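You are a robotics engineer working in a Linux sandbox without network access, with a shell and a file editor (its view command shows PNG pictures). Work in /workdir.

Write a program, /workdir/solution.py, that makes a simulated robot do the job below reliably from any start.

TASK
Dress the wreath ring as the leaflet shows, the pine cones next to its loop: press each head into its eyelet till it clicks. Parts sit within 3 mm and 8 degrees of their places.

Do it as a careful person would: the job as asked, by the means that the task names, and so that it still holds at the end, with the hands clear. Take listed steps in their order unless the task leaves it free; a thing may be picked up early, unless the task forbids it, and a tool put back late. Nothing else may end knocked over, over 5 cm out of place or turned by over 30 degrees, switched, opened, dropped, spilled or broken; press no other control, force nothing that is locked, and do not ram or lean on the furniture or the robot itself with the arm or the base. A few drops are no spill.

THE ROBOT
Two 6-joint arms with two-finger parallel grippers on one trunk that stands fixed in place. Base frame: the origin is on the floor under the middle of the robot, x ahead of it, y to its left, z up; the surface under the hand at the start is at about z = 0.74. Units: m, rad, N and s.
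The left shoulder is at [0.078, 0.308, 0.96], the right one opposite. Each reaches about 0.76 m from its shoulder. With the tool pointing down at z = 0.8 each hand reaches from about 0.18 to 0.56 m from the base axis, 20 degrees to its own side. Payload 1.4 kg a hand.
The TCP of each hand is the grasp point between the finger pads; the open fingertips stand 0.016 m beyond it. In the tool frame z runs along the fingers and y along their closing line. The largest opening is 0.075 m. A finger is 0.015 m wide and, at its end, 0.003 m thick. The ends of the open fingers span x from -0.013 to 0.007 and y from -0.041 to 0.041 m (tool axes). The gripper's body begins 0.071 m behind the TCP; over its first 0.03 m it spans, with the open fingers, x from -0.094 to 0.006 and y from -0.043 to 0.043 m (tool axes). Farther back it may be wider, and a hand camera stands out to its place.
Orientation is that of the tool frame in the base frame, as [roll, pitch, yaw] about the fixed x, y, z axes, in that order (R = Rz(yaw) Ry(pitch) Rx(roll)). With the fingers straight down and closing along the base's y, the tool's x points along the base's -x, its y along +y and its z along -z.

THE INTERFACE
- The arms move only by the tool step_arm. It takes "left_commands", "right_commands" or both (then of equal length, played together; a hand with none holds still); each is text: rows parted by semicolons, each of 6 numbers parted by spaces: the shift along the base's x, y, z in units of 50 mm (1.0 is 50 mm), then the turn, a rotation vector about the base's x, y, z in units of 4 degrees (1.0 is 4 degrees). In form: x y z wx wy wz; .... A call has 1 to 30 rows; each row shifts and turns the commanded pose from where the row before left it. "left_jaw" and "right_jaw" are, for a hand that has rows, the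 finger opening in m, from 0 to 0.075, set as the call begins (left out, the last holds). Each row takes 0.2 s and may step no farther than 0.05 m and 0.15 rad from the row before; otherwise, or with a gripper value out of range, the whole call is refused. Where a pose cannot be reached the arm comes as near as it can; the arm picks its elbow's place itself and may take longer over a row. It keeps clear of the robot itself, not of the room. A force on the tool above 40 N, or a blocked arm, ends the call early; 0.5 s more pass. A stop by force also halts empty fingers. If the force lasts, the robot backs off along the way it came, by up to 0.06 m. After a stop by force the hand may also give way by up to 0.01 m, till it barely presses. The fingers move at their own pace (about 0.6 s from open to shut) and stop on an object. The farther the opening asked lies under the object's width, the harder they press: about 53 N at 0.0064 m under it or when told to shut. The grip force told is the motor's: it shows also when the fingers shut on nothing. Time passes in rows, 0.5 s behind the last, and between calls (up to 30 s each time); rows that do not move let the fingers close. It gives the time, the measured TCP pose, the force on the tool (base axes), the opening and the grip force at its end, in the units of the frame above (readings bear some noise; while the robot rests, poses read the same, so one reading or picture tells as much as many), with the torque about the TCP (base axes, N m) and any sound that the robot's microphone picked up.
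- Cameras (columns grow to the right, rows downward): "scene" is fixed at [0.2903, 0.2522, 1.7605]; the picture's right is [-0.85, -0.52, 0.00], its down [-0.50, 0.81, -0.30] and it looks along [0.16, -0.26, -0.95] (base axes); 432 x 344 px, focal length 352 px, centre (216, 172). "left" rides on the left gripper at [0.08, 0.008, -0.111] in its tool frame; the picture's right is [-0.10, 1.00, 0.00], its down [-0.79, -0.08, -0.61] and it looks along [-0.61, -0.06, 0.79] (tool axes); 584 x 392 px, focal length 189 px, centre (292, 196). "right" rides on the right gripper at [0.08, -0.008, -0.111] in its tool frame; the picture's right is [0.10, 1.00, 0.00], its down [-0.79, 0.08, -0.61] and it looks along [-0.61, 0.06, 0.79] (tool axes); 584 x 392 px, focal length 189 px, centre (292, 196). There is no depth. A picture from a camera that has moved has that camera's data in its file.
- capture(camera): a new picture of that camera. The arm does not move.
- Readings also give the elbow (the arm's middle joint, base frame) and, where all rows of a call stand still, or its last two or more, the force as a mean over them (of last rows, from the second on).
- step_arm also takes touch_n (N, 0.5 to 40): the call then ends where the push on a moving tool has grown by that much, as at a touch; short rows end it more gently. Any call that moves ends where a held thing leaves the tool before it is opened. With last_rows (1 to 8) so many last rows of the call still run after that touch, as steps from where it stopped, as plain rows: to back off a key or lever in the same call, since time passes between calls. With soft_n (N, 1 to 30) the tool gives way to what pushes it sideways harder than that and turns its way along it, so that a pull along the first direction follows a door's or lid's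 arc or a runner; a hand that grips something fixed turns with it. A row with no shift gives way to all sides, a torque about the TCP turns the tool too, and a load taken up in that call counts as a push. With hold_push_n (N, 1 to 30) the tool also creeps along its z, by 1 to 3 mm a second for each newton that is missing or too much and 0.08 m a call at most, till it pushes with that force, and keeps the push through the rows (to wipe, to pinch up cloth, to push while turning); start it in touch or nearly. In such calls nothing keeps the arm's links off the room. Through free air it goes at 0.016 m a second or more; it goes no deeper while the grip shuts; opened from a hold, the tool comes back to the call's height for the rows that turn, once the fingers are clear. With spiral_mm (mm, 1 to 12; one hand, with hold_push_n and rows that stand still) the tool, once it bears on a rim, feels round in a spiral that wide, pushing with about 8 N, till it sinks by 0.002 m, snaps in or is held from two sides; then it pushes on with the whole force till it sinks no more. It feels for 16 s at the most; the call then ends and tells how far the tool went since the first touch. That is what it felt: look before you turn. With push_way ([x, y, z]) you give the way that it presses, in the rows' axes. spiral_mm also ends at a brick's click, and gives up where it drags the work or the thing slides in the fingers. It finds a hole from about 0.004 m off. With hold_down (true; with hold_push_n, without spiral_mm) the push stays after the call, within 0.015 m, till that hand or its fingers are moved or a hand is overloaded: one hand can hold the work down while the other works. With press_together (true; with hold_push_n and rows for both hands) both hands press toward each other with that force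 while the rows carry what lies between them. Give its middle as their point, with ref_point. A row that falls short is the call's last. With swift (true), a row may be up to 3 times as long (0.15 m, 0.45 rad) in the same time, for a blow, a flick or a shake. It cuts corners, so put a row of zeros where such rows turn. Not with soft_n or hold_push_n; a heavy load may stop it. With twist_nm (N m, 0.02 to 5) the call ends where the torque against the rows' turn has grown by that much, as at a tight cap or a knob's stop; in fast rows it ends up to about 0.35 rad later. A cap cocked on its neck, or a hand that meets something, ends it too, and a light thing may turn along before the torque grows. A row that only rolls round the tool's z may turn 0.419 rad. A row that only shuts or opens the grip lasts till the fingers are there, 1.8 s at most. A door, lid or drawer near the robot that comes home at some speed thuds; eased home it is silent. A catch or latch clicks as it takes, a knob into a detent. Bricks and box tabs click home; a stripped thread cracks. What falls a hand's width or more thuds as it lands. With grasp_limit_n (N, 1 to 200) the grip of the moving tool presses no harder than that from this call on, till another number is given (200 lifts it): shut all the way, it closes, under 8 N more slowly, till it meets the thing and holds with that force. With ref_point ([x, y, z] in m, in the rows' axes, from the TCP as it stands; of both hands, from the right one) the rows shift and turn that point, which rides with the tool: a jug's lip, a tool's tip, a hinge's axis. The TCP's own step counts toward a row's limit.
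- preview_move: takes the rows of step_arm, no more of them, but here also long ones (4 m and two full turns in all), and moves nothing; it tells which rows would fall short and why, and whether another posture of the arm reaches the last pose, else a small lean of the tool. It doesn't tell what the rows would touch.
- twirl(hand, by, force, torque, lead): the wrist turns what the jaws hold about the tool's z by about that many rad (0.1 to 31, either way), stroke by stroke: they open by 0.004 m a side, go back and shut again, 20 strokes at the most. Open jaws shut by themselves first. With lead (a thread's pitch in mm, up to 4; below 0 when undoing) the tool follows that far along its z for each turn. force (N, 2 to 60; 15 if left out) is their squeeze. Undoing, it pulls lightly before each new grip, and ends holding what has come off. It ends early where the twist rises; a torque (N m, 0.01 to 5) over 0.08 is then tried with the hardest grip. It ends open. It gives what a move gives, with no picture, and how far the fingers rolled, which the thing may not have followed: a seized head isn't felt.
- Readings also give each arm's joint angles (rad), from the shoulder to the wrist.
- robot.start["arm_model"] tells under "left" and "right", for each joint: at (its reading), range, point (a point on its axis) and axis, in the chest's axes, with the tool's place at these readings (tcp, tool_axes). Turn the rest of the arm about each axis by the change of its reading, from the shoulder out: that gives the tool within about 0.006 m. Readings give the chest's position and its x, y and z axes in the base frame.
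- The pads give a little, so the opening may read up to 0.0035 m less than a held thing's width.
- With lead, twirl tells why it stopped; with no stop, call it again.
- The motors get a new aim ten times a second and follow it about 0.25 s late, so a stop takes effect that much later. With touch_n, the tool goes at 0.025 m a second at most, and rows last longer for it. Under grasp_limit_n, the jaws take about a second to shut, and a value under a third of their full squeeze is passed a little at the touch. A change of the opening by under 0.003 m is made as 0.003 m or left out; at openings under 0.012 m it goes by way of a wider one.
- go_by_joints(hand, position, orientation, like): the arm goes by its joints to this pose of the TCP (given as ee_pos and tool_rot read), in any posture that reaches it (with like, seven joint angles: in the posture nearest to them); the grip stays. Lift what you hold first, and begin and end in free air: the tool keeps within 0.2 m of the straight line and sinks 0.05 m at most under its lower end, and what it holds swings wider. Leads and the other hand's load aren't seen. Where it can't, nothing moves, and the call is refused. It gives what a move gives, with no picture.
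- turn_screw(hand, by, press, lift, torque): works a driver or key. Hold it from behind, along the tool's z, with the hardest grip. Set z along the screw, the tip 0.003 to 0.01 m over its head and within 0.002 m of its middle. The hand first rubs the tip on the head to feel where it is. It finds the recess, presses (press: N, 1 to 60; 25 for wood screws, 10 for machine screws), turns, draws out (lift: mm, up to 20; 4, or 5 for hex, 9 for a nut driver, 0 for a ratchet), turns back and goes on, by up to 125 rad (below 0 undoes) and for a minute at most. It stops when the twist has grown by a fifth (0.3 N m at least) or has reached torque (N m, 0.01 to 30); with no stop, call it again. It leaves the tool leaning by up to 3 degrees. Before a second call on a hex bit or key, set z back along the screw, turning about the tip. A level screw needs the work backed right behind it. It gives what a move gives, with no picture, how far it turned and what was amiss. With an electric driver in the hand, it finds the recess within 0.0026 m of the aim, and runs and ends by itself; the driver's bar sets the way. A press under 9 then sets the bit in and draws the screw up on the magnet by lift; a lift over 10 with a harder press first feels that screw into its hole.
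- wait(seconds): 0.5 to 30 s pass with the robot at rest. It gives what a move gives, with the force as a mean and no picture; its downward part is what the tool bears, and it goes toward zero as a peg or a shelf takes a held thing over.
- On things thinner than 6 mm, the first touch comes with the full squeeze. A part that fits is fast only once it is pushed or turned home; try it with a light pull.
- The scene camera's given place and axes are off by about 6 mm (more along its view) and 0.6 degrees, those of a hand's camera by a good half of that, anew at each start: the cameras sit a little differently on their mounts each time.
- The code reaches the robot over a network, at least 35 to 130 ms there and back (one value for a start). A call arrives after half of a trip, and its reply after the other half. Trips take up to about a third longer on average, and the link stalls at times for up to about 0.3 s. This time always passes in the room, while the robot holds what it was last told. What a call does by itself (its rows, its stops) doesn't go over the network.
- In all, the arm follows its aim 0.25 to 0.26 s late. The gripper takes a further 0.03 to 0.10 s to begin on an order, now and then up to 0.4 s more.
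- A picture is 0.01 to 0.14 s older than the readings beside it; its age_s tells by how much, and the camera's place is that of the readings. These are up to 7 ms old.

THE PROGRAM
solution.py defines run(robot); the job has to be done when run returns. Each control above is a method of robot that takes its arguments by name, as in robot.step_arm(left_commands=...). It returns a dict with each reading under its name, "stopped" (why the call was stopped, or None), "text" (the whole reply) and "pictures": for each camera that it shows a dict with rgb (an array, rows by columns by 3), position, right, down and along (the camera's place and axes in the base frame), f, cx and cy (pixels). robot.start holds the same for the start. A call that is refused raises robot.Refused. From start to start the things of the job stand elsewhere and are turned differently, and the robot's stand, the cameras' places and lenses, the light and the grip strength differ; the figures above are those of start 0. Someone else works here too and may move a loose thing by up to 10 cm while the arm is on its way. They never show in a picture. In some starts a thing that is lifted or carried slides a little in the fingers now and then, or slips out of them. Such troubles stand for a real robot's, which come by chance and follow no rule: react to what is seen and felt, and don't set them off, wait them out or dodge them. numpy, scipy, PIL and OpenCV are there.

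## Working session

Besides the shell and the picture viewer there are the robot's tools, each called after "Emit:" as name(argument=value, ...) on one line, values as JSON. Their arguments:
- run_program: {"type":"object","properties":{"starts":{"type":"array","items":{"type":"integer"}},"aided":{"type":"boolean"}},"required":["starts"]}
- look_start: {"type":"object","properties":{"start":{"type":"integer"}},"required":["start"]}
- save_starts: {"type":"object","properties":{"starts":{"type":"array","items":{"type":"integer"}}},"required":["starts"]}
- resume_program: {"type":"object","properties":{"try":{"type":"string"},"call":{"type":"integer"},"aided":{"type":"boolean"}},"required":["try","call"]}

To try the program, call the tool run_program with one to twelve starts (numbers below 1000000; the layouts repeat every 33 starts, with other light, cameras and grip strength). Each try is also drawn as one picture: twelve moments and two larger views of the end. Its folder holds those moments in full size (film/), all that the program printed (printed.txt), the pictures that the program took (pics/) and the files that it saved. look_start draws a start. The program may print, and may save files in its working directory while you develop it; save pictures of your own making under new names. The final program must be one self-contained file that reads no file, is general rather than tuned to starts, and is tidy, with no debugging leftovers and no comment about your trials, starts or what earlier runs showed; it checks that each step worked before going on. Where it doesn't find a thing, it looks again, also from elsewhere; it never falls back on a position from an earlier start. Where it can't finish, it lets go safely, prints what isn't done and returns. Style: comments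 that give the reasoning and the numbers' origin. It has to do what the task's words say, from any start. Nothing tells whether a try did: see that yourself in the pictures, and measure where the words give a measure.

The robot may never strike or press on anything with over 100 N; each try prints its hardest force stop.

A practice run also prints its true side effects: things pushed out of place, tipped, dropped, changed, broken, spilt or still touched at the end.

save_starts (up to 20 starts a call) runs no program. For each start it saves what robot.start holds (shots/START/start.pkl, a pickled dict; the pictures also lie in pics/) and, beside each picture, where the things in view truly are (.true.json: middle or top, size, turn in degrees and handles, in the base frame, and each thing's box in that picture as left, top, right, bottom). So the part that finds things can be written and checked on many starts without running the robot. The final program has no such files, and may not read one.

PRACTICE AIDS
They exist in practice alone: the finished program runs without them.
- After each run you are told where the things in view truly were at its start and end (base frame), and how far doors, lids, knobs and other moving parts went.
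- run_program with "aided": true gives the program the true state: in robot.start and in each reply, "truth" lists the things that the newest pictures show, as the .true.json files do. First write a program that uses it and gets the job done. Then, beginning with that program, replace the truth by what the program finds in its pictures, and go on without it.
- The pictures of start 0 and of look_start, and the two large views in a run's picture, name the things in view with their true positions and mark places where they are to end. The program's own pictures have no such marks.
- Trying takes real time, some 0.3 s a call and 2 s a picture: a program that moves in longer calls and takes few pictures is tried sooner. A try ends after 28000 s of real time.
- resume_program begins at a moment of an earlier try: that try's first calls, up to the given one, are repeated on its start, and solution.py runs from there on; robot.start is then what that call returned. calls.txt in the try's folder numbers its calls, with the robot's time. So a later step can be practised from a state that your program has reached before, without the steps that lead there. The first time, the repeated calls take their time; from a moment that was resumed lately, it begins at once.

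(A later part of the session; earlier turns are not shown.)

```bash
cd /workdir; cat > lay.py <<'E'
import json,pickle,numpy as np
for i in range(33):
    T={}
    for c in ['scene','left','right']:
        for t in json.load(open(f'shots/{i}/pics/000_{c}.true.json'))['things']:
            T[(t['name'],tuple(t['centre']))]=t
    d=pickle.load(open(f'shots/{i}/start.pkl','rb'))
    s=f'{i:2d} '
    for k,t in sorted(T.items(), key=lambda kv:(kv[0][0],-kv[0][1][1])):
        if k[0] in('wreath ring','drilled board','small leaf ring'): s+=f"{k[0][:5]} {t['centre']} {t['yaw']:5.0f} | "
    n=sum(k[0] in('pine cone','cream rose','teal succulent','red berry cluster') for k in T)
    print(s,n,d['left_ee_pos'],d['right_ee_pos'], d['pictures']['left']['f'],d['pictures']['right']['f'],d['pictures']['left']['rgb'].shape,d['chest position'])
E
python3 lay.py
```

```text
 0 drill [0.478, 0.277, 0.749]   -74 | drill [0.545, -0.292, 0.749]  -106 | small [0.488, 0.487, 0.751]   -44 | wreat [0.534, -0.035, 0.753]   -90 |  11 [0.2848, 0.4267, 0.9934] [0.3537, -0.2639, 0.9614] 189.0 189.0 (392, 584, 3) [-0.0, 0.0001, 0.96]
 1 drill [0.467, -0.276, 0.749]  -112 | small [0.488, 0.487, 0.751]   -44 | wreat [0.537, -0.007, 0.753]   -92 |  11 [0.28, 0.4391, 1.012] [0.3379, -0.2039, 0.9613] 189.0 189.0 (392, 584, 3) [0.0001, 0.0, 0.96]
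 2 drill [0.587, 0.284, 0.749]   -69 | drill [0.476, -0.234, 0.749]   -86 | small [0.488, 0.487, 0.751]   -44 | wreat [0.567, 0.012, 0.753]   -87 |  11 [0.2749, 0.443, 0.9612] [0.2816, -0.1786, 1.0251] 189.0 189.0 (392, 584, 3) [-0.0002, -0.0, 0.96]
 3 drill [0.551, -0.292, 0.749]  -125 | small [0.488, 0.487, 0.751]   -44 | wreat [0.544, 0.011, 0.753]   -86 |  11 [0.2777, 0.4377, 0.9609] [0.3248, -0.2239, 0.9609] 189.0 189.0 (392, 584, 3) [0.0002, 0.0001, 0.9598]
 4 small [0.488, 0.487, 0.751]   -44 | wreat [0.585, 0.009, 0.753]   -90 |  11 [0.2735, 0.4461, 0.9782] [0.2501, -0.4794, 0.9802] 189.0 189.0 (392, 584, 3) [-0.0, -0.0, 0.96]
 5 drill [0.473, 0.296, 0.749]   -66 | drill [0.51, -0.281, 0.749]   -88 | wreat [0.546, -0.037, 0.753]   -87 |  11 [0.3163, 0.1036, 0.9619] [0.3476, -0.1867, 0.9612] 189.0 189.0 (392, 584, 3) [-0.0002, -0.0002, 0.9602]
 6 drill [0.466, 0.282, 0.749]   -80 | drill [0.511, -0.262, 0.749]   -78 | wreat [0.575, 0.027, 0.753]   -90 |  11 [0.3215, 0.0924, 0.9607] [0.2847, -0.1711, 1.0281] 189.0 189.0 (392, 584, 3) [-0.0001, -0.0001, 0.9598]
 7 small [0.488, 0.487, 0.751]   -44 | wreat [0.548, 0.021, 0.753]   -90 |  11 [0.278, 0.446, 0.9589] [0.2489, -0.4826, 0.96] 189.0 189.0 (392, 584, 3) [0.0, -0.0, 0.9599]
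 8 drill [0.495, 0.284, 0.749]  -103 | small [0.488, 0.487, 0.751]   -44 | wreat [0.525, 0.029, 0.753]   -89 |  11 [0.2739, 0.4462, 0.9914] [0.2511, -0.4801, 0.9602] 189.0 189.0 (392, 584, 3) [0.0001, -0.0, 0.9599]
 9 drill [0.472, 0.291, 0.749]  -108 | wreat [0.537, -0.001, 0.753]   -98 |  11 [0.3167, 0.1109, 0.9615] [0.2436, -0.4838, 0.9976] 189.0 189.0 (392, 584, 3) [-0.0, -0.0, 0.96]
10 drill [0.492, 0.271, 0.749]   -83 | small [0.488, 0.487, 0.751]   -44 | wreat [0.566, 0.007, 0.753]   -89 |  11 [0.2783, 0.442, 1.0194] [0.2453, -0.4822, 0.9888] 189.0 189.0 (392, 584, 3) [0.0002, -0.0001, 0.9601]
11 small [0.488, 0.487, 0.751]   -44 | wreat [0.568, 0.011, 0.753]   -92 |  11 [0.2754, 0.4462, 0.9606] [0.2483, -0.4797, 0.9838] 189.0 189.0 (392, 584, 3) [-0.0, 0.0001, 0.96]
12 drill [0.46, 0.292, 0.749]  -112 | drill [0.449, -0.266, 0.749]   -59 | wreat [0.564, 0.009, 0.753]   -90 |  11 [0.321, 0.0986, 0.9616] [0.3407, -0.1974, 0.9609] 189.0 189.0 (392, 584, 3) [-0.0, -0.0, 0.96]
13 small [0.488, 0.487, 0.751]   -44 | wreat [0.545, 0.031, 0.753]   -86 |  11 [0.2769, 0.4439, 1.0199] [0.2487, -0.4835, 0.9596] 189.0 189.0 (392, 584, 3) [-0.0001, 0.0002, 0.96]
14 drill [0.543, 0.271, 0.749]   -92 | drill [0.597, -0.262, 0.749]  -104 | small [0.488, 0.487, 0.751]   -44 | wreat [0.539, 0.03, 0.753]   -89 |  11 [0.2762, 0.4488, 0.9593] [0.3327, -0.2105, 0.9876] 189.0 189.0 (392, 584, 3) [0.0, 0.0, 0.9601]
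15 small [0.488, 0.487, 0.751]   -44 | wreat [0.553, 0.031, 0.753]   -95 |  11 [0.2751, 0.4508, 0.9583] [0.2512, -0.4766, 0.9598] 189.0 189.0 (392, 584, 3) [-0.0001, 0.0001, 0.96]
16 drill [0.541, -0.279, 0.749]   -72 | small [0.488, 0.487, 0.751]   -44 | wreat [0.567, 0.025, 0.753]   -86 |  11 [0.2804, 0.4401, 0.9587] [0.3399, -0.2001, 0.9613] 189.0 189.0 (392, 584, 3) [-0.0001, -0.0001, 0.9599]
17 drill [0.48, 0.253, 0.749]   -99 | small [0.488, 0.487, 0.751]   -44 | wreat [0.55, -0.006, 0.753]   -89 |  11 [0.2808, 0.4347, 0.958] [0.2409, -0.4875, 1.0078] 189.0 189.0 (392, 584, 3) [-0.0, 0.0, 0.96]
18 drill [0.479, 0.266, 0.749]   -73 | drill [0.566, -0.261, 0.749]   -75 | wreat [0.568, 0.002, 0.753]   -89 |  11 [0.3197, 0.0924, 0.9621] [0.3303, -0.2138, 0.9934] 189.0 189.0 (392, 584, 3) [0.0001, -0.0, 0.96]
19 drill [0.449, 0.251, 0.749]   -98 | wreat [0.578, 0.002, 0.753]   -89 |  11 [0.3178, 0.0984, 0.9621] [0.2414, -0.4867, 0.9837] 189.0 189.0 (392, 584, 3) [-0.0001, -0.0, 0.9599]
20 drill [0.53, 0.297, 0.749]   -90 | wreat [0.535, 0.018, 0.753]   -92 |  11 [0.3207, 0.0811, 0.9626] [0.2505, -0.4803, 1.0227] 189.0 189.0 (392, 584, 3) [0.0, -0.0002, 0.96]
21 drill [0.473, 0.279, 0.749]  -115 | wreat [0.561, 0.001, 0.753]   -92 |  11 [0.2669, 0.062, 1.0001] [0.248, -0.4787, 1.0044] 189.0 189.0 (392, 584, 3) [0.0001, 0.0001, 0.9599]
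22 small [0.488, 0.487, 0.751]   -44 | wreat [0.56, 0.02, 0.753]   -91 |  11 [0.2768, 0.446, 0.959] [0.2469, -0.4795, 0.9598] 189.0 189.0 (392, 584, 3) [-0.0001, -0.0001, 0.9602]
23 drill [0.483, 0.249, 0.749]   -96 | drill [0.482, -0.256, 0.749]   -70 | small [0.488, 0.487, 0.751]   -44 | wreat [0.585, 0.009, 0.753]   -90 |  11 [0.2799, 0.4357, 0.9591] [0.35, -0.1802, 0.9609] 189.0 189.0 (392, 584, 3) [-0.0, 0.0001, 0.96]
24 drill [0.45, 0.264, 0.749]   -84 | drill [0.551, -0.249, 0.749]   -83 | wreat [0.509, 0.003, 0.753]   -95 |  11 [0.3195, 0.0912, 0.9618] [0.3532, -0.1754, 0.961] 189.0 189.0 (392, 584, 3) [-0.0, 0.0, 0.9601]
25 small [0.488, 0.487, 0.751]   -44 | wreat [0.519, 0.003, 0.753]   -92 |  11 [0.2784, 0.4411, 0.9608] [0.2447, -0.483, 0.9881] 189.0 189.0 (392, 584, 3) [-0.0, -0.0001, 0.9599]
26 drill [0.451, 0.277, 0.749]   -66 | drill [0.481, -0.223, 0.749]   -86 | wreat [0.585, 0.009, 0.753]   -90 |  11 [0.3136, 0.1129, 0.9618] [0.3406, -0.1983, 0.9611] 189.0 189.0 (392, 584, 3) [-0.0, 0.0, 0.9602]
27 small [0.488, 0.487, 0.751]   -44 | wreat [0.579, 0.009, 0.753]   -89 |  11 [0.2777, 0.4366, 0.9594] [0.2432, -0.486, 0.9905] 189.0 189.0 (392, 584, 3) [-0.0001, 0.0001, 0.9602]
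28 drill [0.556, 0.281, 0.749]   -76 | wreat [0.575, 0.003, 0.753]   -88 |  11 [0.3232, 0.0804, 0.9622] [0.2397, -0.4866, 0.9885] 189.0 189.0 (392, 584, 3) [-0.0002, 0.0, 0.9599]
29 drill [0.477, 0.267, 0.749]   -88 | small [0.488, 0.487, 0.751]   -44 | wreat [0.546, 0.031, 0.753]   -92 |  11 [0.2765, 0.4433, 1.0217] [0.2452, -0.477, 1.0223] 189.0 189.0 (392, 584, 3) [-0.0, -0.0, 0.9602]
30 drill [0.472, 0.25, 0.749]   -81 | drill [0.562, -0.288, 0.749]  -100 | small [0.488, 0.487, 0.751]   -44 | wreat [0.567, -0.011, 0.753]   -90 |  11 [0.2837, 0.4305, 0.9573] [0.3168, -0.2352, 0.9608] 189.0 189.0 (392, 584, 3) [0.0001, 0.0001, 0.96]
31 drill [0.464, -0.274, 0.749]   -94 | small [0.488, 0.487, 0.751]   -44 | wreat [0.526, 0.017, 0.753]   -86 |  11 [0.2808, 0.4423, 0.9589] [0.3453, -0.1904, 0.9612] 189.0 189.0 (392, 584, 3) [-0.0002, 0.0001, 0.9602]
32 small [0.488, 0.487, 0.751]   -44 | wreat [0.565, -0.014, 0.753]   -89 |  11 [0.2819, 0.4365, 0.961] [0.2422, -0.4894, 1.0056] 189.0 189.0 (392, 584, 3) [0.0001, -0.0001, 0.96]
```

```bash
cd /workdir; python3 -c "
from PIL import Image
import numpy as np, pickle
W=Image.new('RGB',(584*3,392*3))
for j,i in enumerate([0,1,2,3,4,5,6,7,8]):
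    W.paste(Image.open(f'shots/{i}/pics/000_{\"left\" if j%2 else \"right\"}.png'),((j%3)*584,(j//3)*392))
W.save('v/a.png')
from scipy.spatial.transform import Rotation as Ro
for i in range(12):
    d=pickle.load(open(f'shots/{i}/start.pkl','rb'))
    for h in ['left','right']:
        R=Ro.from_euler('xyz',d[h+'_tool_rot']).as_matrix();p=np.array(d[h+'_ee_pos']);c=d['pictures'][h]
        print(i,h,np.round(R.T@(c['position']-p),4),np.round(R.T@c['right'],3),np.round(R.T@c['along'],3),c['f'],c['cx'],c['cy'])
"
```

```text
0 left [ 0.0798  0.0077 -0.1114] [-0.098  0.995 -0.002] [-0.609 -0.058  0.791] 189.0 292.0 196.0
0 right [ 0.0805 -0.0078 -0.1106] [0.097 0.995 0.   ] [-0.61   0.059  0.79 ] 189.0 292.0 196.0
1 left [ 0.0805  0.0081 -0.1113] [-0.097  0.995  0.001] [-0.61 -0.06  0.79] 189.0 292.0 196.0
1 right [ 0.0805 -0.0082 -0.1107] [0.098 0.995 0.001] [-0.61  0.06  0.79] 189.0 292.0 196.0
2 left [ 0.0806  0.0074 -0.1113] [-0.097  0.995 -0.001] [-0.609 -0.058  0.791] 189.0 292.0 196.0
2 right [ 0.0805 -0.0079 -0.1107] [0.097 0.995 0.001] [-0.61   0.059  0.79 ] 189.0 292.0 196.0
3 left [ 0.0803  0.0077 -0.1112] [-0.096  0.995  0.   ] [-0.608 -0.059  0.791] 189.0 292.0 196.0
3 right [ 0.0803 -0.0078 -0.1111] [0.1   0.995 0.   ] [-0.608  0.061  0.792] 189.0 292.0 196.0
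4 left [ 0.0804  0.0078 -0.1115] [-0.098  0.995 -0.001] [-0.61  -0.059  0.79 ] 189.0 292.0 196.0
4 right [ 0.0803 -0.0079 -0.1106] [ 0.098  0.995 -0.001] [-0.61   0.061  0.79 ] 189.0 292.0 196.0
5 left [ 0.0801  0.0078 -0.1114] [-0.095  0.995 -0.002] [-0.609 -0.057  0.791] 189.0 292.0 196.0
5 right [ 0.0815 -0.0082 -0.1099] [ 0.099  0.995 -0.001] [-0.61   0.061  0.79 ] 189.0 292.0 196.0
6 left [ 0.0806  0.0084 -0.1115] [-0.098  0.995 -0.   ] [-0.61 -0.06  0.79] 189.0 292.0 196.0
6 right [ 0.08   -0.0083 -0.1109] [ 0.097  0.995 -0.001] [-0.61  0.06  0.79] 189.0 292.0 196.0
7 left [ 0.0805  0.0082 -0.1116] [-0.098  0.995  0.001] [-0.609 -0.061  0.791] 189.0 292.0 196.0
7 right [ 0.0805 -0.0079 -0.1106] [0.097 0.995 0.002] [-0.609  0.058  0.791] 189.0 292.0 196.0
8 left [ 0.0801  0.008  -0.1115] [-0.099  0.995  0.001] [-0.609 -0.061  0.791] 189.0 292.0 196.0
8 right [ 0.0808 -0.0077 -0.1109] [ 0.096  0.995 -0.001] [-0.609  0.06   0.791] 189.0 292.0 196.0
9 left [ 0.0806  0.0076 -0.1115] [-0.098  0.995 -0.001] [-0.61  -0.059  0.79 ] 189.0 292.0 196.0
9 right [ 0.0804 -0.0076 -0.1104] [ 0.097  0.995 -0.001] [-0.609  0.06   0.79 ] 189.0 292.0 196.0
10 left [ 0.0803  0.0079 -0.1116] [-0.097  0.995 -0.001] [-0.609 -0.059  0.791] 189.0 292.0 196.0
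10 right [ 0.0805 -0.0081 -0.1106] [ 0.098  0.995 -0.001] [-0.61   0.061  0.79 ] 189.0 292.0 196.0
11 left [ 0.0806  0.0075 -0.1117] [-0.098  0.995  0.001] [-0.609 -0.06   0.791] 189.0 292.0 196.0
11 right [ 0.0804 -0.0077 -0.111 ] [0.096 0.995 0.001] [-0.609  0.058  0.791] 189.0 292.0 196.0
```

View /workdir/v/a.png

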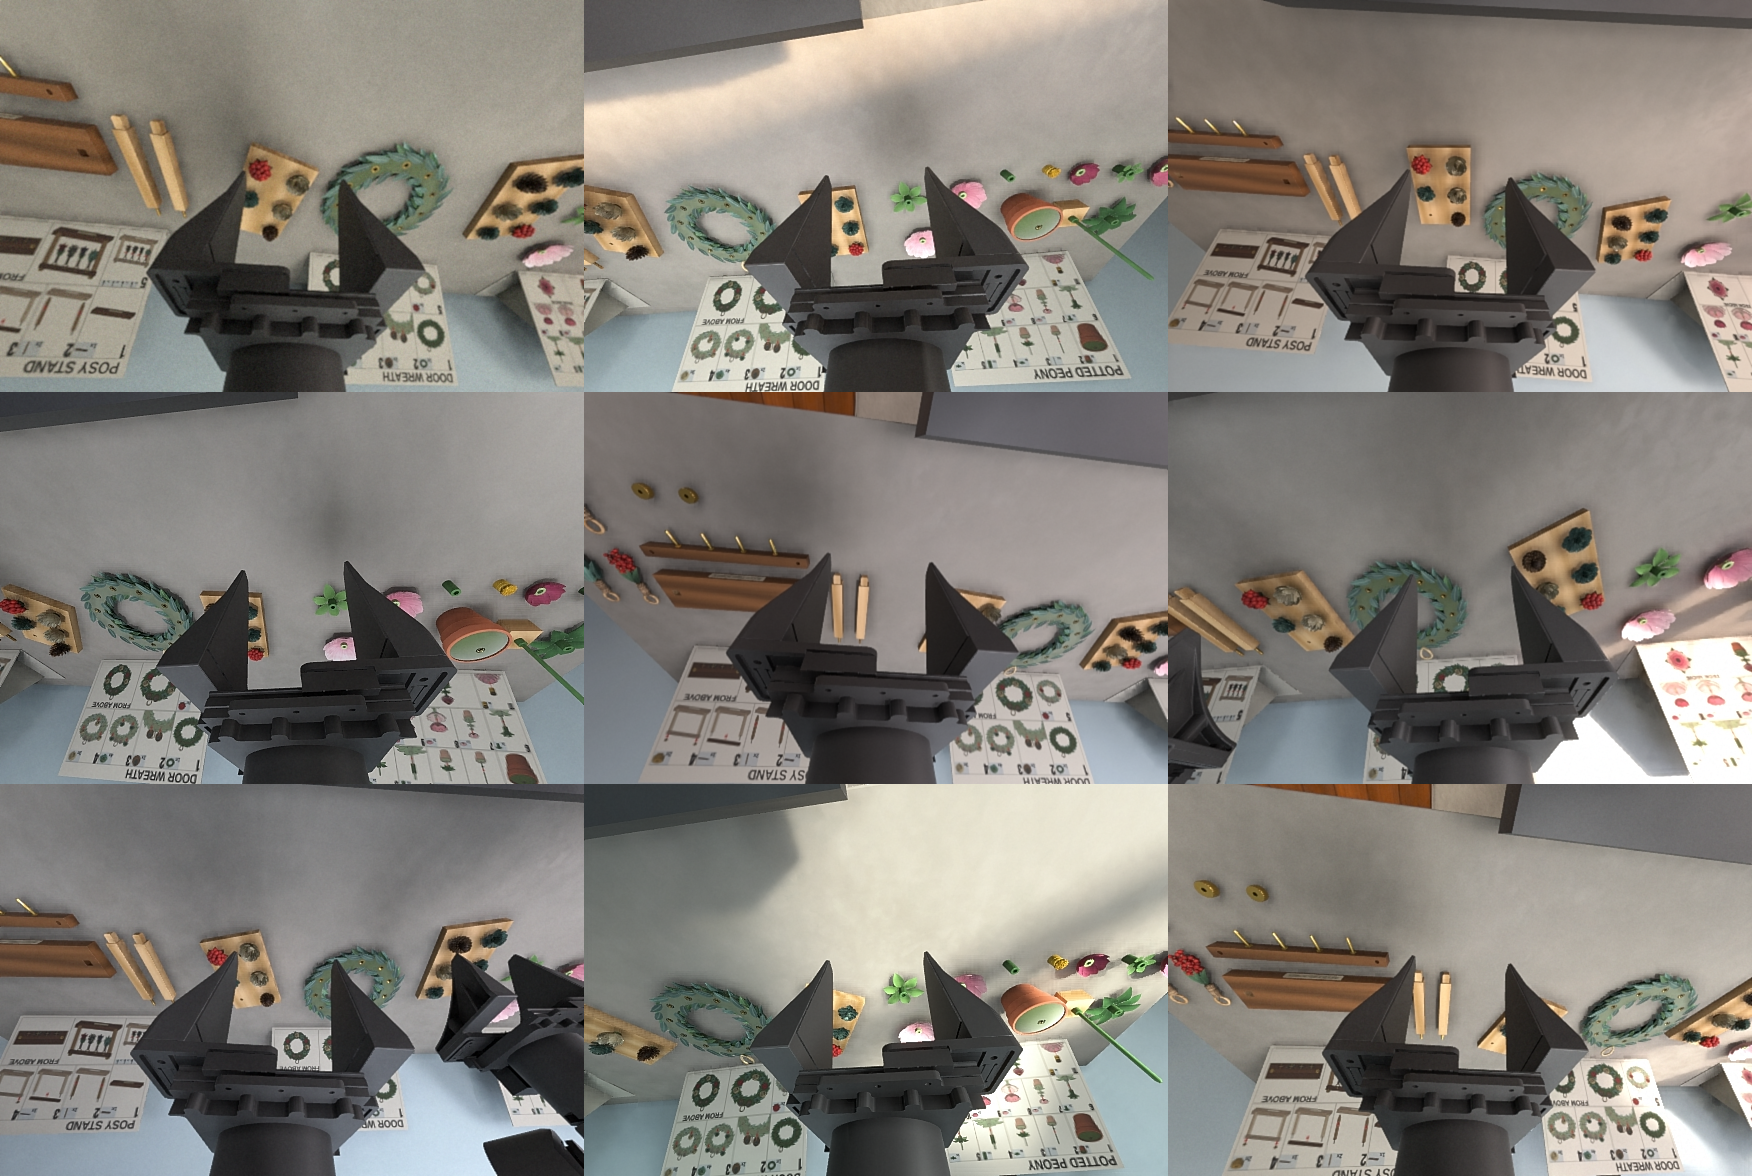

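```bash
cd /workdir; cat > kin.py <<'E'
import numpy as np, pickle
from scipy.spatial.transform import Rotation as Ro
from scipy.optimize import least_squares
class Kin:
    def __init__(s,start,hand):
        m=start['arm_model'][hand]; s.at=np.array(m['at']); s.rng=np.array(m['range']); s.chest=np.array(start['chest position'])
        s.pt=np.array(m['point'])+s.chest; s.ax=np.array(m['axis']); s.tcp=np.array(m['tcp'])+s.chest; s.R=np.array(m['tool_axes']).T
        s.idx=[0,1,3,4,5,6]
    def fk(s,q,all=False):
        R=np.eye(3);t=np.zeros(3);pts=[]
        for i in s.idx:
            a=s.ax[i]/np.linalg.norm(s.ax[i]); Ri=Ro.from_rotvec(a*(q[i]-s.at[i])).as_matrix()
            pts.append(R@s.pt[i]+t)
            t=R@(s.pt[i]-Ri@s.pt[i])+t; R=R@Ri
        if all: return R@s.tcp+t,R@s.R,pts
        return R@s.tcp+t,R@s.R
    def ik(s,p,R,q0=None):
        q0=s.at.copy() if q0 is None else np.array(q0)
        def f(x):
            q=q0.copy();q[s.idx]=x;pp,RR=s.fk(q)
            return np.r_[pp-p,0.2*Ro.from_matrix(RR@R.T).as_rotvec()]
        r=least_squares(f,np.clip(q0[s.idx],s.rng[s.idx,0]+1e-3,s.rng[s.idx,1]-1e-3),bounds=(s.rng[s.idx,0],s.rng[s.idx,1]))
        q=q0.copy();q[s.idx]=r.x
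        return q,np.linalg.norm(r.fun)
def toolR(head,tilt):
    return Ro.from_euler('z',head).as_matrix()@Ro.from_euler('y',-tilt).as_matrix()@np.diag([-1,1,-1.])
if __name__=='__main__':
    d=pickle.load(open('shots/0/start.pkl','rb'))
    k=Kin(d,'left')
    print(k.fk(d['left_joint angles']))
    for tilt in [0,20,30,35,40,45,50,60]:
        out=[]
        for r in np.arange(0.3,0.8,0.005):
            q,e=k.ik(np.array([0.06+r,0.3,0.785]),toolR(0,np.radians(tilt)))
            if e<1e-3: out.append((r,q))
        print(tilt,round(out[0][0],3),round(out[-1][0],3),np.round(out[-1][1],2),np.round(out[-5][1],2),np.round(out[-10][1],2))
E
python3 kin.py
```

```text
(array([0.28460549, 0.42670762, 0.99309225]), array([[-0.99998839, -0.0020177 , -0.00746171],
       [-0.0020212 ,  1.00001331,  0.00775527],
       [ 0.00736113,  0.00776096, -0.99990309]]))
0 0.3 0.485 [0.   1.34 0.   0.46 1.35 1.57 0.  ] [0.   1.15 0.   0.84 1.16 1.57 0.  ] [0.   1.01 0.   1.11 1.03 1.57 0.  ]
20 0.3 0.57 [0.   1.34 0.   0.45 1.   1.57 0.  ] [0.   1.15 0.   0.84 0.81 1.57 0.  ] [0.   1.01 0.   1.1  0.68 1.57 0.  ]
30 0.3 0.615 [0.   1.43 0.   0.31 0.88 1.57 0.  ] [0.   1.19 0.   0.8  0.63 1.57 0.  ] [0.   1.04 0.   1.08 0.49 1.57 0.  ]
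35 0.3 0.635 [0.   1.42 0.   0.36 0.75 1.57 0.  ] [0.   1.2  0.   0.81 0.52 1.57 0.  ] [0.   1.06 0.   1.09 0.39 1.57 0.  ]
40 0.3 0.655 [0.   1.45 0.   0.34 0.65 1.57 0.  ] [0.   1.22 0.   0.81 0.42 1.57 0.  ] [0.   1.08 0.   1.09 0.28 1.57 0.  ]
45 0.3 0.675 [0.   1.52 0.   0.24 0.59 1.57 0.  ] [0.   1.25 0.   0.79 0.32 1.57 0.  ] [0.   1.11 0.   1.07 0.17 1.57 0.  ]
50 0.3 0.69 [0.   1.46 0.   0.41 0.4  1.57 0.  ] [0.   1.26 0.   0.82 0.19 1.57 0.  ] [0.   1.12 0.   1.1  0.05 1.57 0.  ]
60 0.3 0.72 [0.   1.52 0.   0.42 0.16 1.57 0.  ] [ 0.    1.32  0.    0.83 -0.05  1.57  0.  ] [ 0.    1.19  0.    1.1  -0.19  1.57  0.  ]
```

```bash
cd /workdir; cat > solution.py <<'E'
import numpy as np, pickle, os, time
from scipy.spatial.transform import Rotation as Ro
def toolR(head,tilt):
    return Ro.from_euler('z',head).as_matrix()@Ro.from_euler('y',-tilt).as_matrix()@np.diag([-1,1,-1.])
def pose(r,h): return np.array(r[h+'_ee_pos']),Ro.from_euler('xyz',r[h+'_tool_rot']).as_matrix()
def run(robot):
    print(os.getcwd(),os.listdir('.'))
    log=[]
    r=robot.start
    cmd={h:pose(r,h) for h in('left','right')}
    def go(h,p,R,step=0.03,**k):
        p0,R0=cmd[h]; d=np.array(p)-p0; w=Ro.from_matrix(R@R0.T).as_rotvec()
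        n=int(max(1,np.ceil(np.linalg.norm(d)/step),np.ceil(np.linalg.norm(w)/0.1)))
        row=' '.join('%.5f'%v for v in np.r_[d/n/0.05,w/n/np.radians(4)])
        r=robot.step_arm(**{h+'_commands':';'.join([row]*n)},**k)
        cmd[h]=(np.array(p),R)
        pp,RR=pose(r,h)
        print('GO',h,np.round(p,4),'err',np.round((pp-p)*1000,1),np.round(np.degrees(Ro.from_matrix(RR@R.T).as_rotvec()),2),r['time'],r['stopped'],r[h+'_wrist_force'],list(r.get('pictures',{})))
        log.append(r)
        return r
    def cap(c):
        r=robot.capture(camera=c); log.append(r); return r
    r=go('left',[0.35,0.3,0.93],toolR(0,0.5)); print(r['text']); print(r.keys())
    r=cap('left'); print(r['text'])
    go('left',[0.36,0.29,0.85],toolR(0,0.6)); cap('left')
    go('left',[0.38,0.29,0.82],toolR(0,0.6)); cap('left')
    go('left',[0.45,0.1,0.92],toolR(-0.45,0.6)); cap('left')
    go('left',[0.48,0.02,0.86],toolR(-0.55,0.6)); cap('left')
    go('left',[0.48,0.02,0.81],toolR(-0.55,0.6)); cap('left')
    go('left',[0.55,0.02,0.86],toolR(-0.4,0.8)); cap('left')
    go('left',[0.66,-0.03,0.88],toolR(-0.1,1.1)); cap('left')
    go('left',[0.68,-0.10,0.88],toolR(-0.1,1.1)); cap('left');cap('scene')
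    go('left',[0.66,0.0,0.98],toolR(-0.1,1.1)); cap('left')
    go('left',[0.4,0.25,0.95],toolR(0,0.6))
    pickle.dump(log,open('log.pkl','wb'))
E
```

```text
(no output)
```

Emit:
run_program(starts=[0], aided=true)

```text
start 0: the program ran to its end; ended at 18 s after 22 calls; force stops 0; side effects: none; picture: runs/004_start0/film.png
truly, at the start (base frame, m): wreath ring middle [0.534, -0.035, 0.753], turned -90.0 degrees; cream rose middle [0.489, 0.241, 0.766], turned 37.0 degrees; teal succulent middle [0.393, 0.292, 0.765], turned -74.0 degrees; red berry cluster middle [0.459, -0.308, 0.766], turned 153.0 degrees; cream rose middle [0.48, -0.235, 0.766], turned 116.0 degrees; teal succulent middle [0.534, -0.329, 0.765], turned -133.0 degrees; pine cone middle [0.414, 0.219, 0.77], turned -37.0 degrees; pine cone middle [0.63, -0.277, 0.77], turned -96.0 degrees; teal succulent middle [0.564, 0.262, 0.765], turned 111.0 degrees; cream rose middle [0.555, -0.256, 0.766], turned -170.0 degrees; red berry cluster middle [0.543, 0.335, 0.766], turned 74.0 degrees; teal succulent middle [0.468, 0.314, 0.765], turned 0.0 degrees; drilled board middle [0.545, -0.292, 0.749], turned -106.0 degrees; small leaf ring middle [0.488, 0.487, 0.751], turned -44.0 degrees; square post middle [0.514, -0.482, 0.751], turned -90.0 degrees; drilled board middle [0.478, 0.277, 0.749], turned -74.0 degrees
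truly, at the end (base frame, m): wreath ring middle [0.534, -0.035, 0.753], turned -90.0 degrees; cream rose middle [0.489, 0.241, 0.766], turned 37.0 degrees; teal succulent middle [0.393, 0.292, 0.765], turned -74.0 degrees; red berry cluster middle [0.459, -0.308, 0.766], turned 153.0 degrees; cream rose middle [0.48, -0.235, 0.766], turned 116.0 degrees; teal succulent middle [0.534, -0.329, 0.765], turned -133.0 degrees; pine cone middle [0.414, 0.219, 0.77], turned -37.0 degrees; pine cone middle [0.63, -0.277, 0.77], turned -96.0 degrees; teal succulent middle [0.564, 0.262, 0.765], turned 111.0 degrees; cream rose middle [0.555, -0.256, 0.766], turned -170.0 degrees; red berry cluster middle [0.543, 0.335, 0.766], turned 74.0 degrees; teal succulent middle [0.468, 0.314, 0.765], turned 0.0 degrees; drilled board middle [0.478, 0.277, 0.749], turned -74.0 degrees; drilled board middle [0.545, -0.292, 0.749], turned -106.0 degrees; small leaf ring middle [0.488, 0.487, 0.751], turned -44.0 degrees; square post middle [0.514, -0.482, 0.751], turned -90.0 degrees
/workdir/runs/004_start0 ['.link', 'solution.py', 'printed.txt', 'pics']
GO left [0.35 0.3  0.93] err [ 0.9  0.4 -0.9] [-0.38  0.34 -0.24] 1.8 None [1.7, 0.1, 1.6] []
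time: 1.8
left_ee_pos: [0.3509, 0.3004, 0.9291]
left_tool_rot: [-3.134, 0.494, 3.141]
left_wrist_force: [1.7, 0.1, 1.6]
left_wrist_torque: [-0.02, 0.06, -0.01]
left_width: 0.075
left_finger_force: 0.1
left_joint angles: [-0.007, -0.19, 0.0, 2.231, 0.606, 1.562, -0.005]
left_elbow: [0.0298, 0.3, 1.2191]
right_ee_pos: [0.3538, -0.2641, 0.9614]
right_tool_rot: [3.136, 0.0, -3.141]
right_wrist_force: [-0.8, -0.1, -0.5]
right_wrist_torque: [0.0, 0.01, 0.0]
right_width: 0.075
right_finger_force: 0.1
right_joint angles: [0.103, 0.258, 0.0, 1.606, 1.276, 1.566, 0.103]
right_elbow: [0.1472, -0.291, 1.2152]
left joints allow a turn about the tool's z of: [2.094, -2.094]
chest position: [-0.0, 0.0001, 0.96]
chest axes: [[1.0, 0.0, 0.0], [0.0, 1.0, 0.0], [0.0, 0.0, 1.0]]
dict_keys(['stopped', 'text', 'time', 'left_ee_pos', 'left_tool_rot', 'left_wrist_force', 'left_wrist_torque', 'left_width', 'left_finger_force', 'left_joint angles', 'left_elbow', 'right_ee_pos', 'right_tool_rot', 'right_wrist_force', 'right_wrist_torque', 'right_width', 'right_finger_force', 'right_joint angles', 'right_elbow', "left joints allow a turn about the tool's z of", 'chest position', 'chest axes', 'truth', 'pictures'])
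taken
GO left [0.36 0.29 0.85] err [2.7 0.5 4.1] [-0.17 -0.52 -0.32] 3.0 None [-0.3, 0.4, 2.3] []
GO left [0.38 0.29 0.82] err [-4.2  0.3 -0.7] [-0.07  0.4  -0.26] 4.1 None [-0.9, 1.1, 1.0] []
GO left [0.45 0.1  0.92] err [2.5 3.3 1.4] [ 0.11 -0.5   0.58] 6.4 None [-1.3, 0.8, -0.1] []
GO left [0.48 0.02 0.86] err [-1.8  3.3  0.7] [ 0.07  0.16 -0.05] 7.8 None [-2.6, 1.7, -0.1] []
GO left [0.48 0.02 0.81] err [ 2.1 -0.2  5.6] [-0.25 -0.45  0.04] 8.9 None [-0.1, 0.3, 1.1] []
GO left [0.55 0.02 0.86] err [-3.8 -3.   0.7] [-0.09  0.16 -0.75] 10.1 None [-0.2, 0.7, -0.6] []
GO left [ 0.66 -0.03  0.88] err [ 2.2 -0.1  6.1] [-0.24 -0.67 -0.03] 11.8 None [-5.3, 4.6, 0.3] []
GO left [ 0.68 -0.1   0.88] err [-7.5 37.3 14.3] [-1.1  -1.4  -0.36] 12.8 None [-3.2, 1.6, 0.0] []
GO left [0.66 0.   0.98] err [-10.1  37.3  -6.9] [0.43 0.88 0.26] 14.6 None [3.3, -2.3, 1.6] []
GO left [0.4  0.25 0.95] err [-9.6 38.1 -0.5] [ 0.03 -0.34  0.23] 17.8 None [0.4, -0.3, 0.9] []
```

```bash
cd /workdir/runs/004_start0; ls . pics film; cat calls.txt; cat pics/003*.json; python3 -c "
from PIL import Image
import glob
fs=sorted(glob.glob('pics/*left.png'))
print(fs)
W=Image.new('RGB',(584*3,392*3))
for j,f in enumerate(fs[-10:-1]):
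    W.paste(Image.open(f).rotate(180),((j%3)*584,(j//3)*392))
W.save('/workdir/v/a.png')
"
```

```text
.:
calls.txt
film
film.png
log.pkl
pics
printed.txt
solution.py

film:
00_0s.png
01_0s.png
02_6s.png
03_6s.png
04_6s.png
05_12s.png
06_12s.png
07_13s.png
08_13s.png
09_13s.png
10_18s.png
11_18s.png

pics:
000_left.json
000_left.png
000_right.json
000_right.png
000_scene.json
000_scene.png
002_left.json
002_left.png
004_left.json
004_left.png
006_left.json
006_left.png
009_left.json
009_left.png
011_left.json
011_left.png
013_left.json
013_left.png
015_left.json
015_left.png
018_left.json
018_left.png
020_left.json
020_left.png
021_scene.json
021_scene.png
023_left.json
023_left.png
1 1.8 s step_arm
2 1.9 s capture
3 3.0 s step_arm
4 3.1 s capture
5 4.1 s step_arm
6 4.2 s capture
7 6.4 s step_arm
8 6.4 s capture
9 7.8 s step_arm
10 7.9 s capture
11 8.9 s step_arm
12 8.9 s capture
13 10.1 s step_arm
14 10.2 s capture
15 11.8 s step_arm
16 11.8 s capture
17 12.8 s step_arm
18 12.9 s capture
19 13.0 s capture
20 14.6 s step_arm
21 14.6 s capture
22 17.8 s step_arm
['pics/000_left.png', 'pics/002_left.png', 'pics/004_left.png', 'pics/006_left.png', 'pics/009_left.png', 'pics/011_left.png', 'pics/013_left.png', 'pics/015_left.png', 'pics/018_left.png', 'pics/020_left.png', 'pics/023_left.png']cat: 'pics/003*.json': No such file or directory
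```

View /workdir/v/a.png

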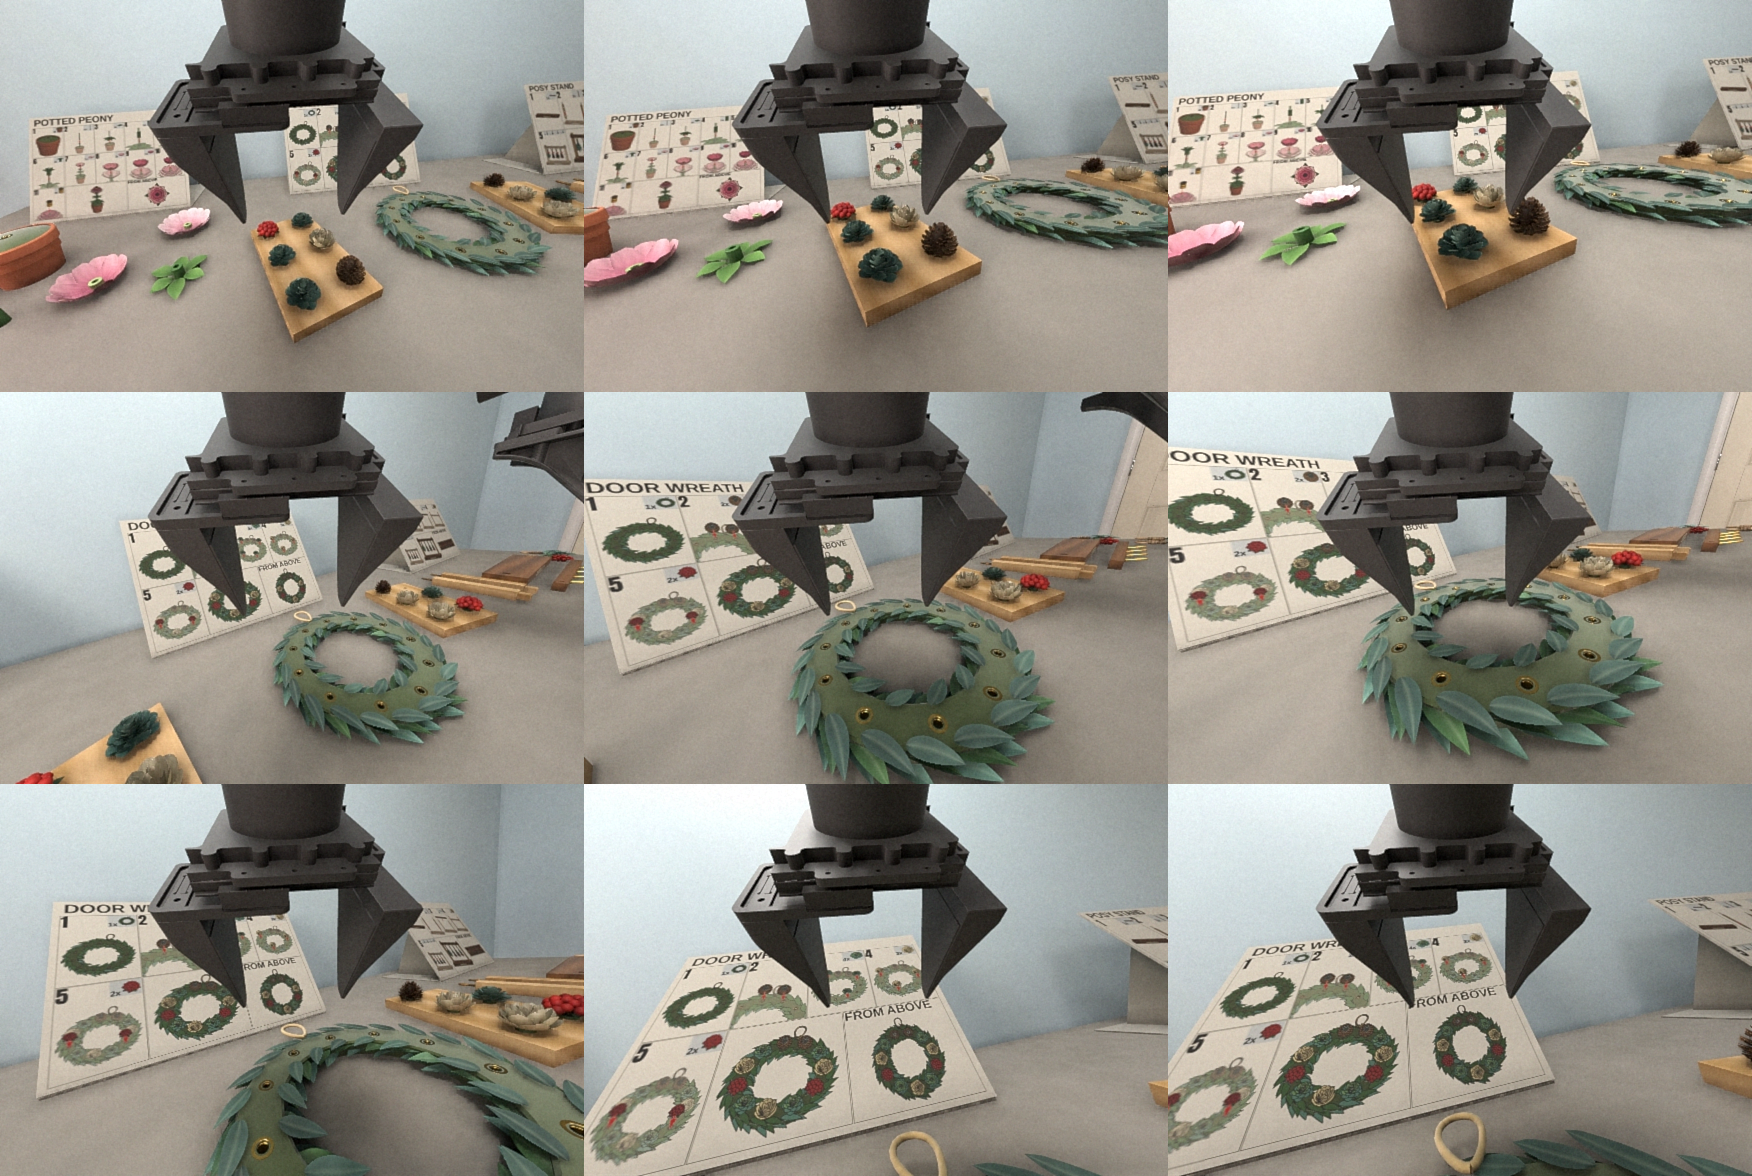

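View /workdir/runs/004_start0/film.png

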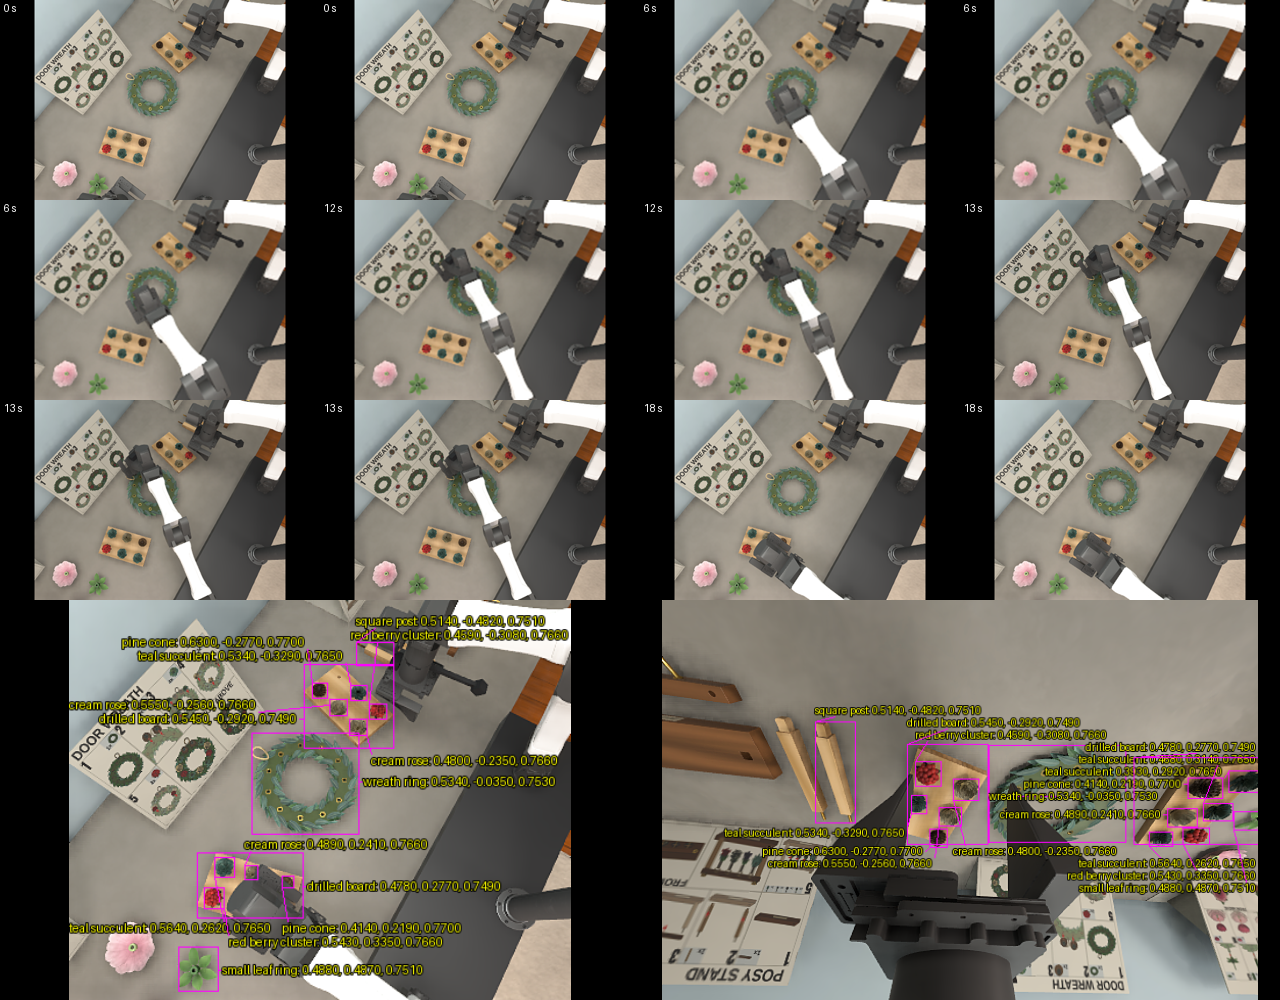

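```bash
cd /workdir/runs/004_start0; python3 -c "
from PIL import Image
a=Image.open('pics/018_left.png').rotate(180).crop((0,130,430,392)).resize((1720,1048),Image.LANCZOS); a.save('/workdir/v/a.png')
W=Image.new('RGB',(1800,1100))
W.paste(Image.open('pics/006_left.png').rotate(180).crop((230,160,420,320)).resize((900,758),Image.LANCZOS),(0,0))
W.paste(Image.open('pics/013_left.png').rotate(180).crop((190,170,490,370)).resize((900,600),Image.LANCZOS),(900,0))
W.paste(Image.open('pics/015_left.png').rotate(180).crop((380,170,584,280)).resize((900,485),Image.LANCZOS),(900,600))
W.save('/workdir/v/b.png')
"
```

```text
(no output)
```

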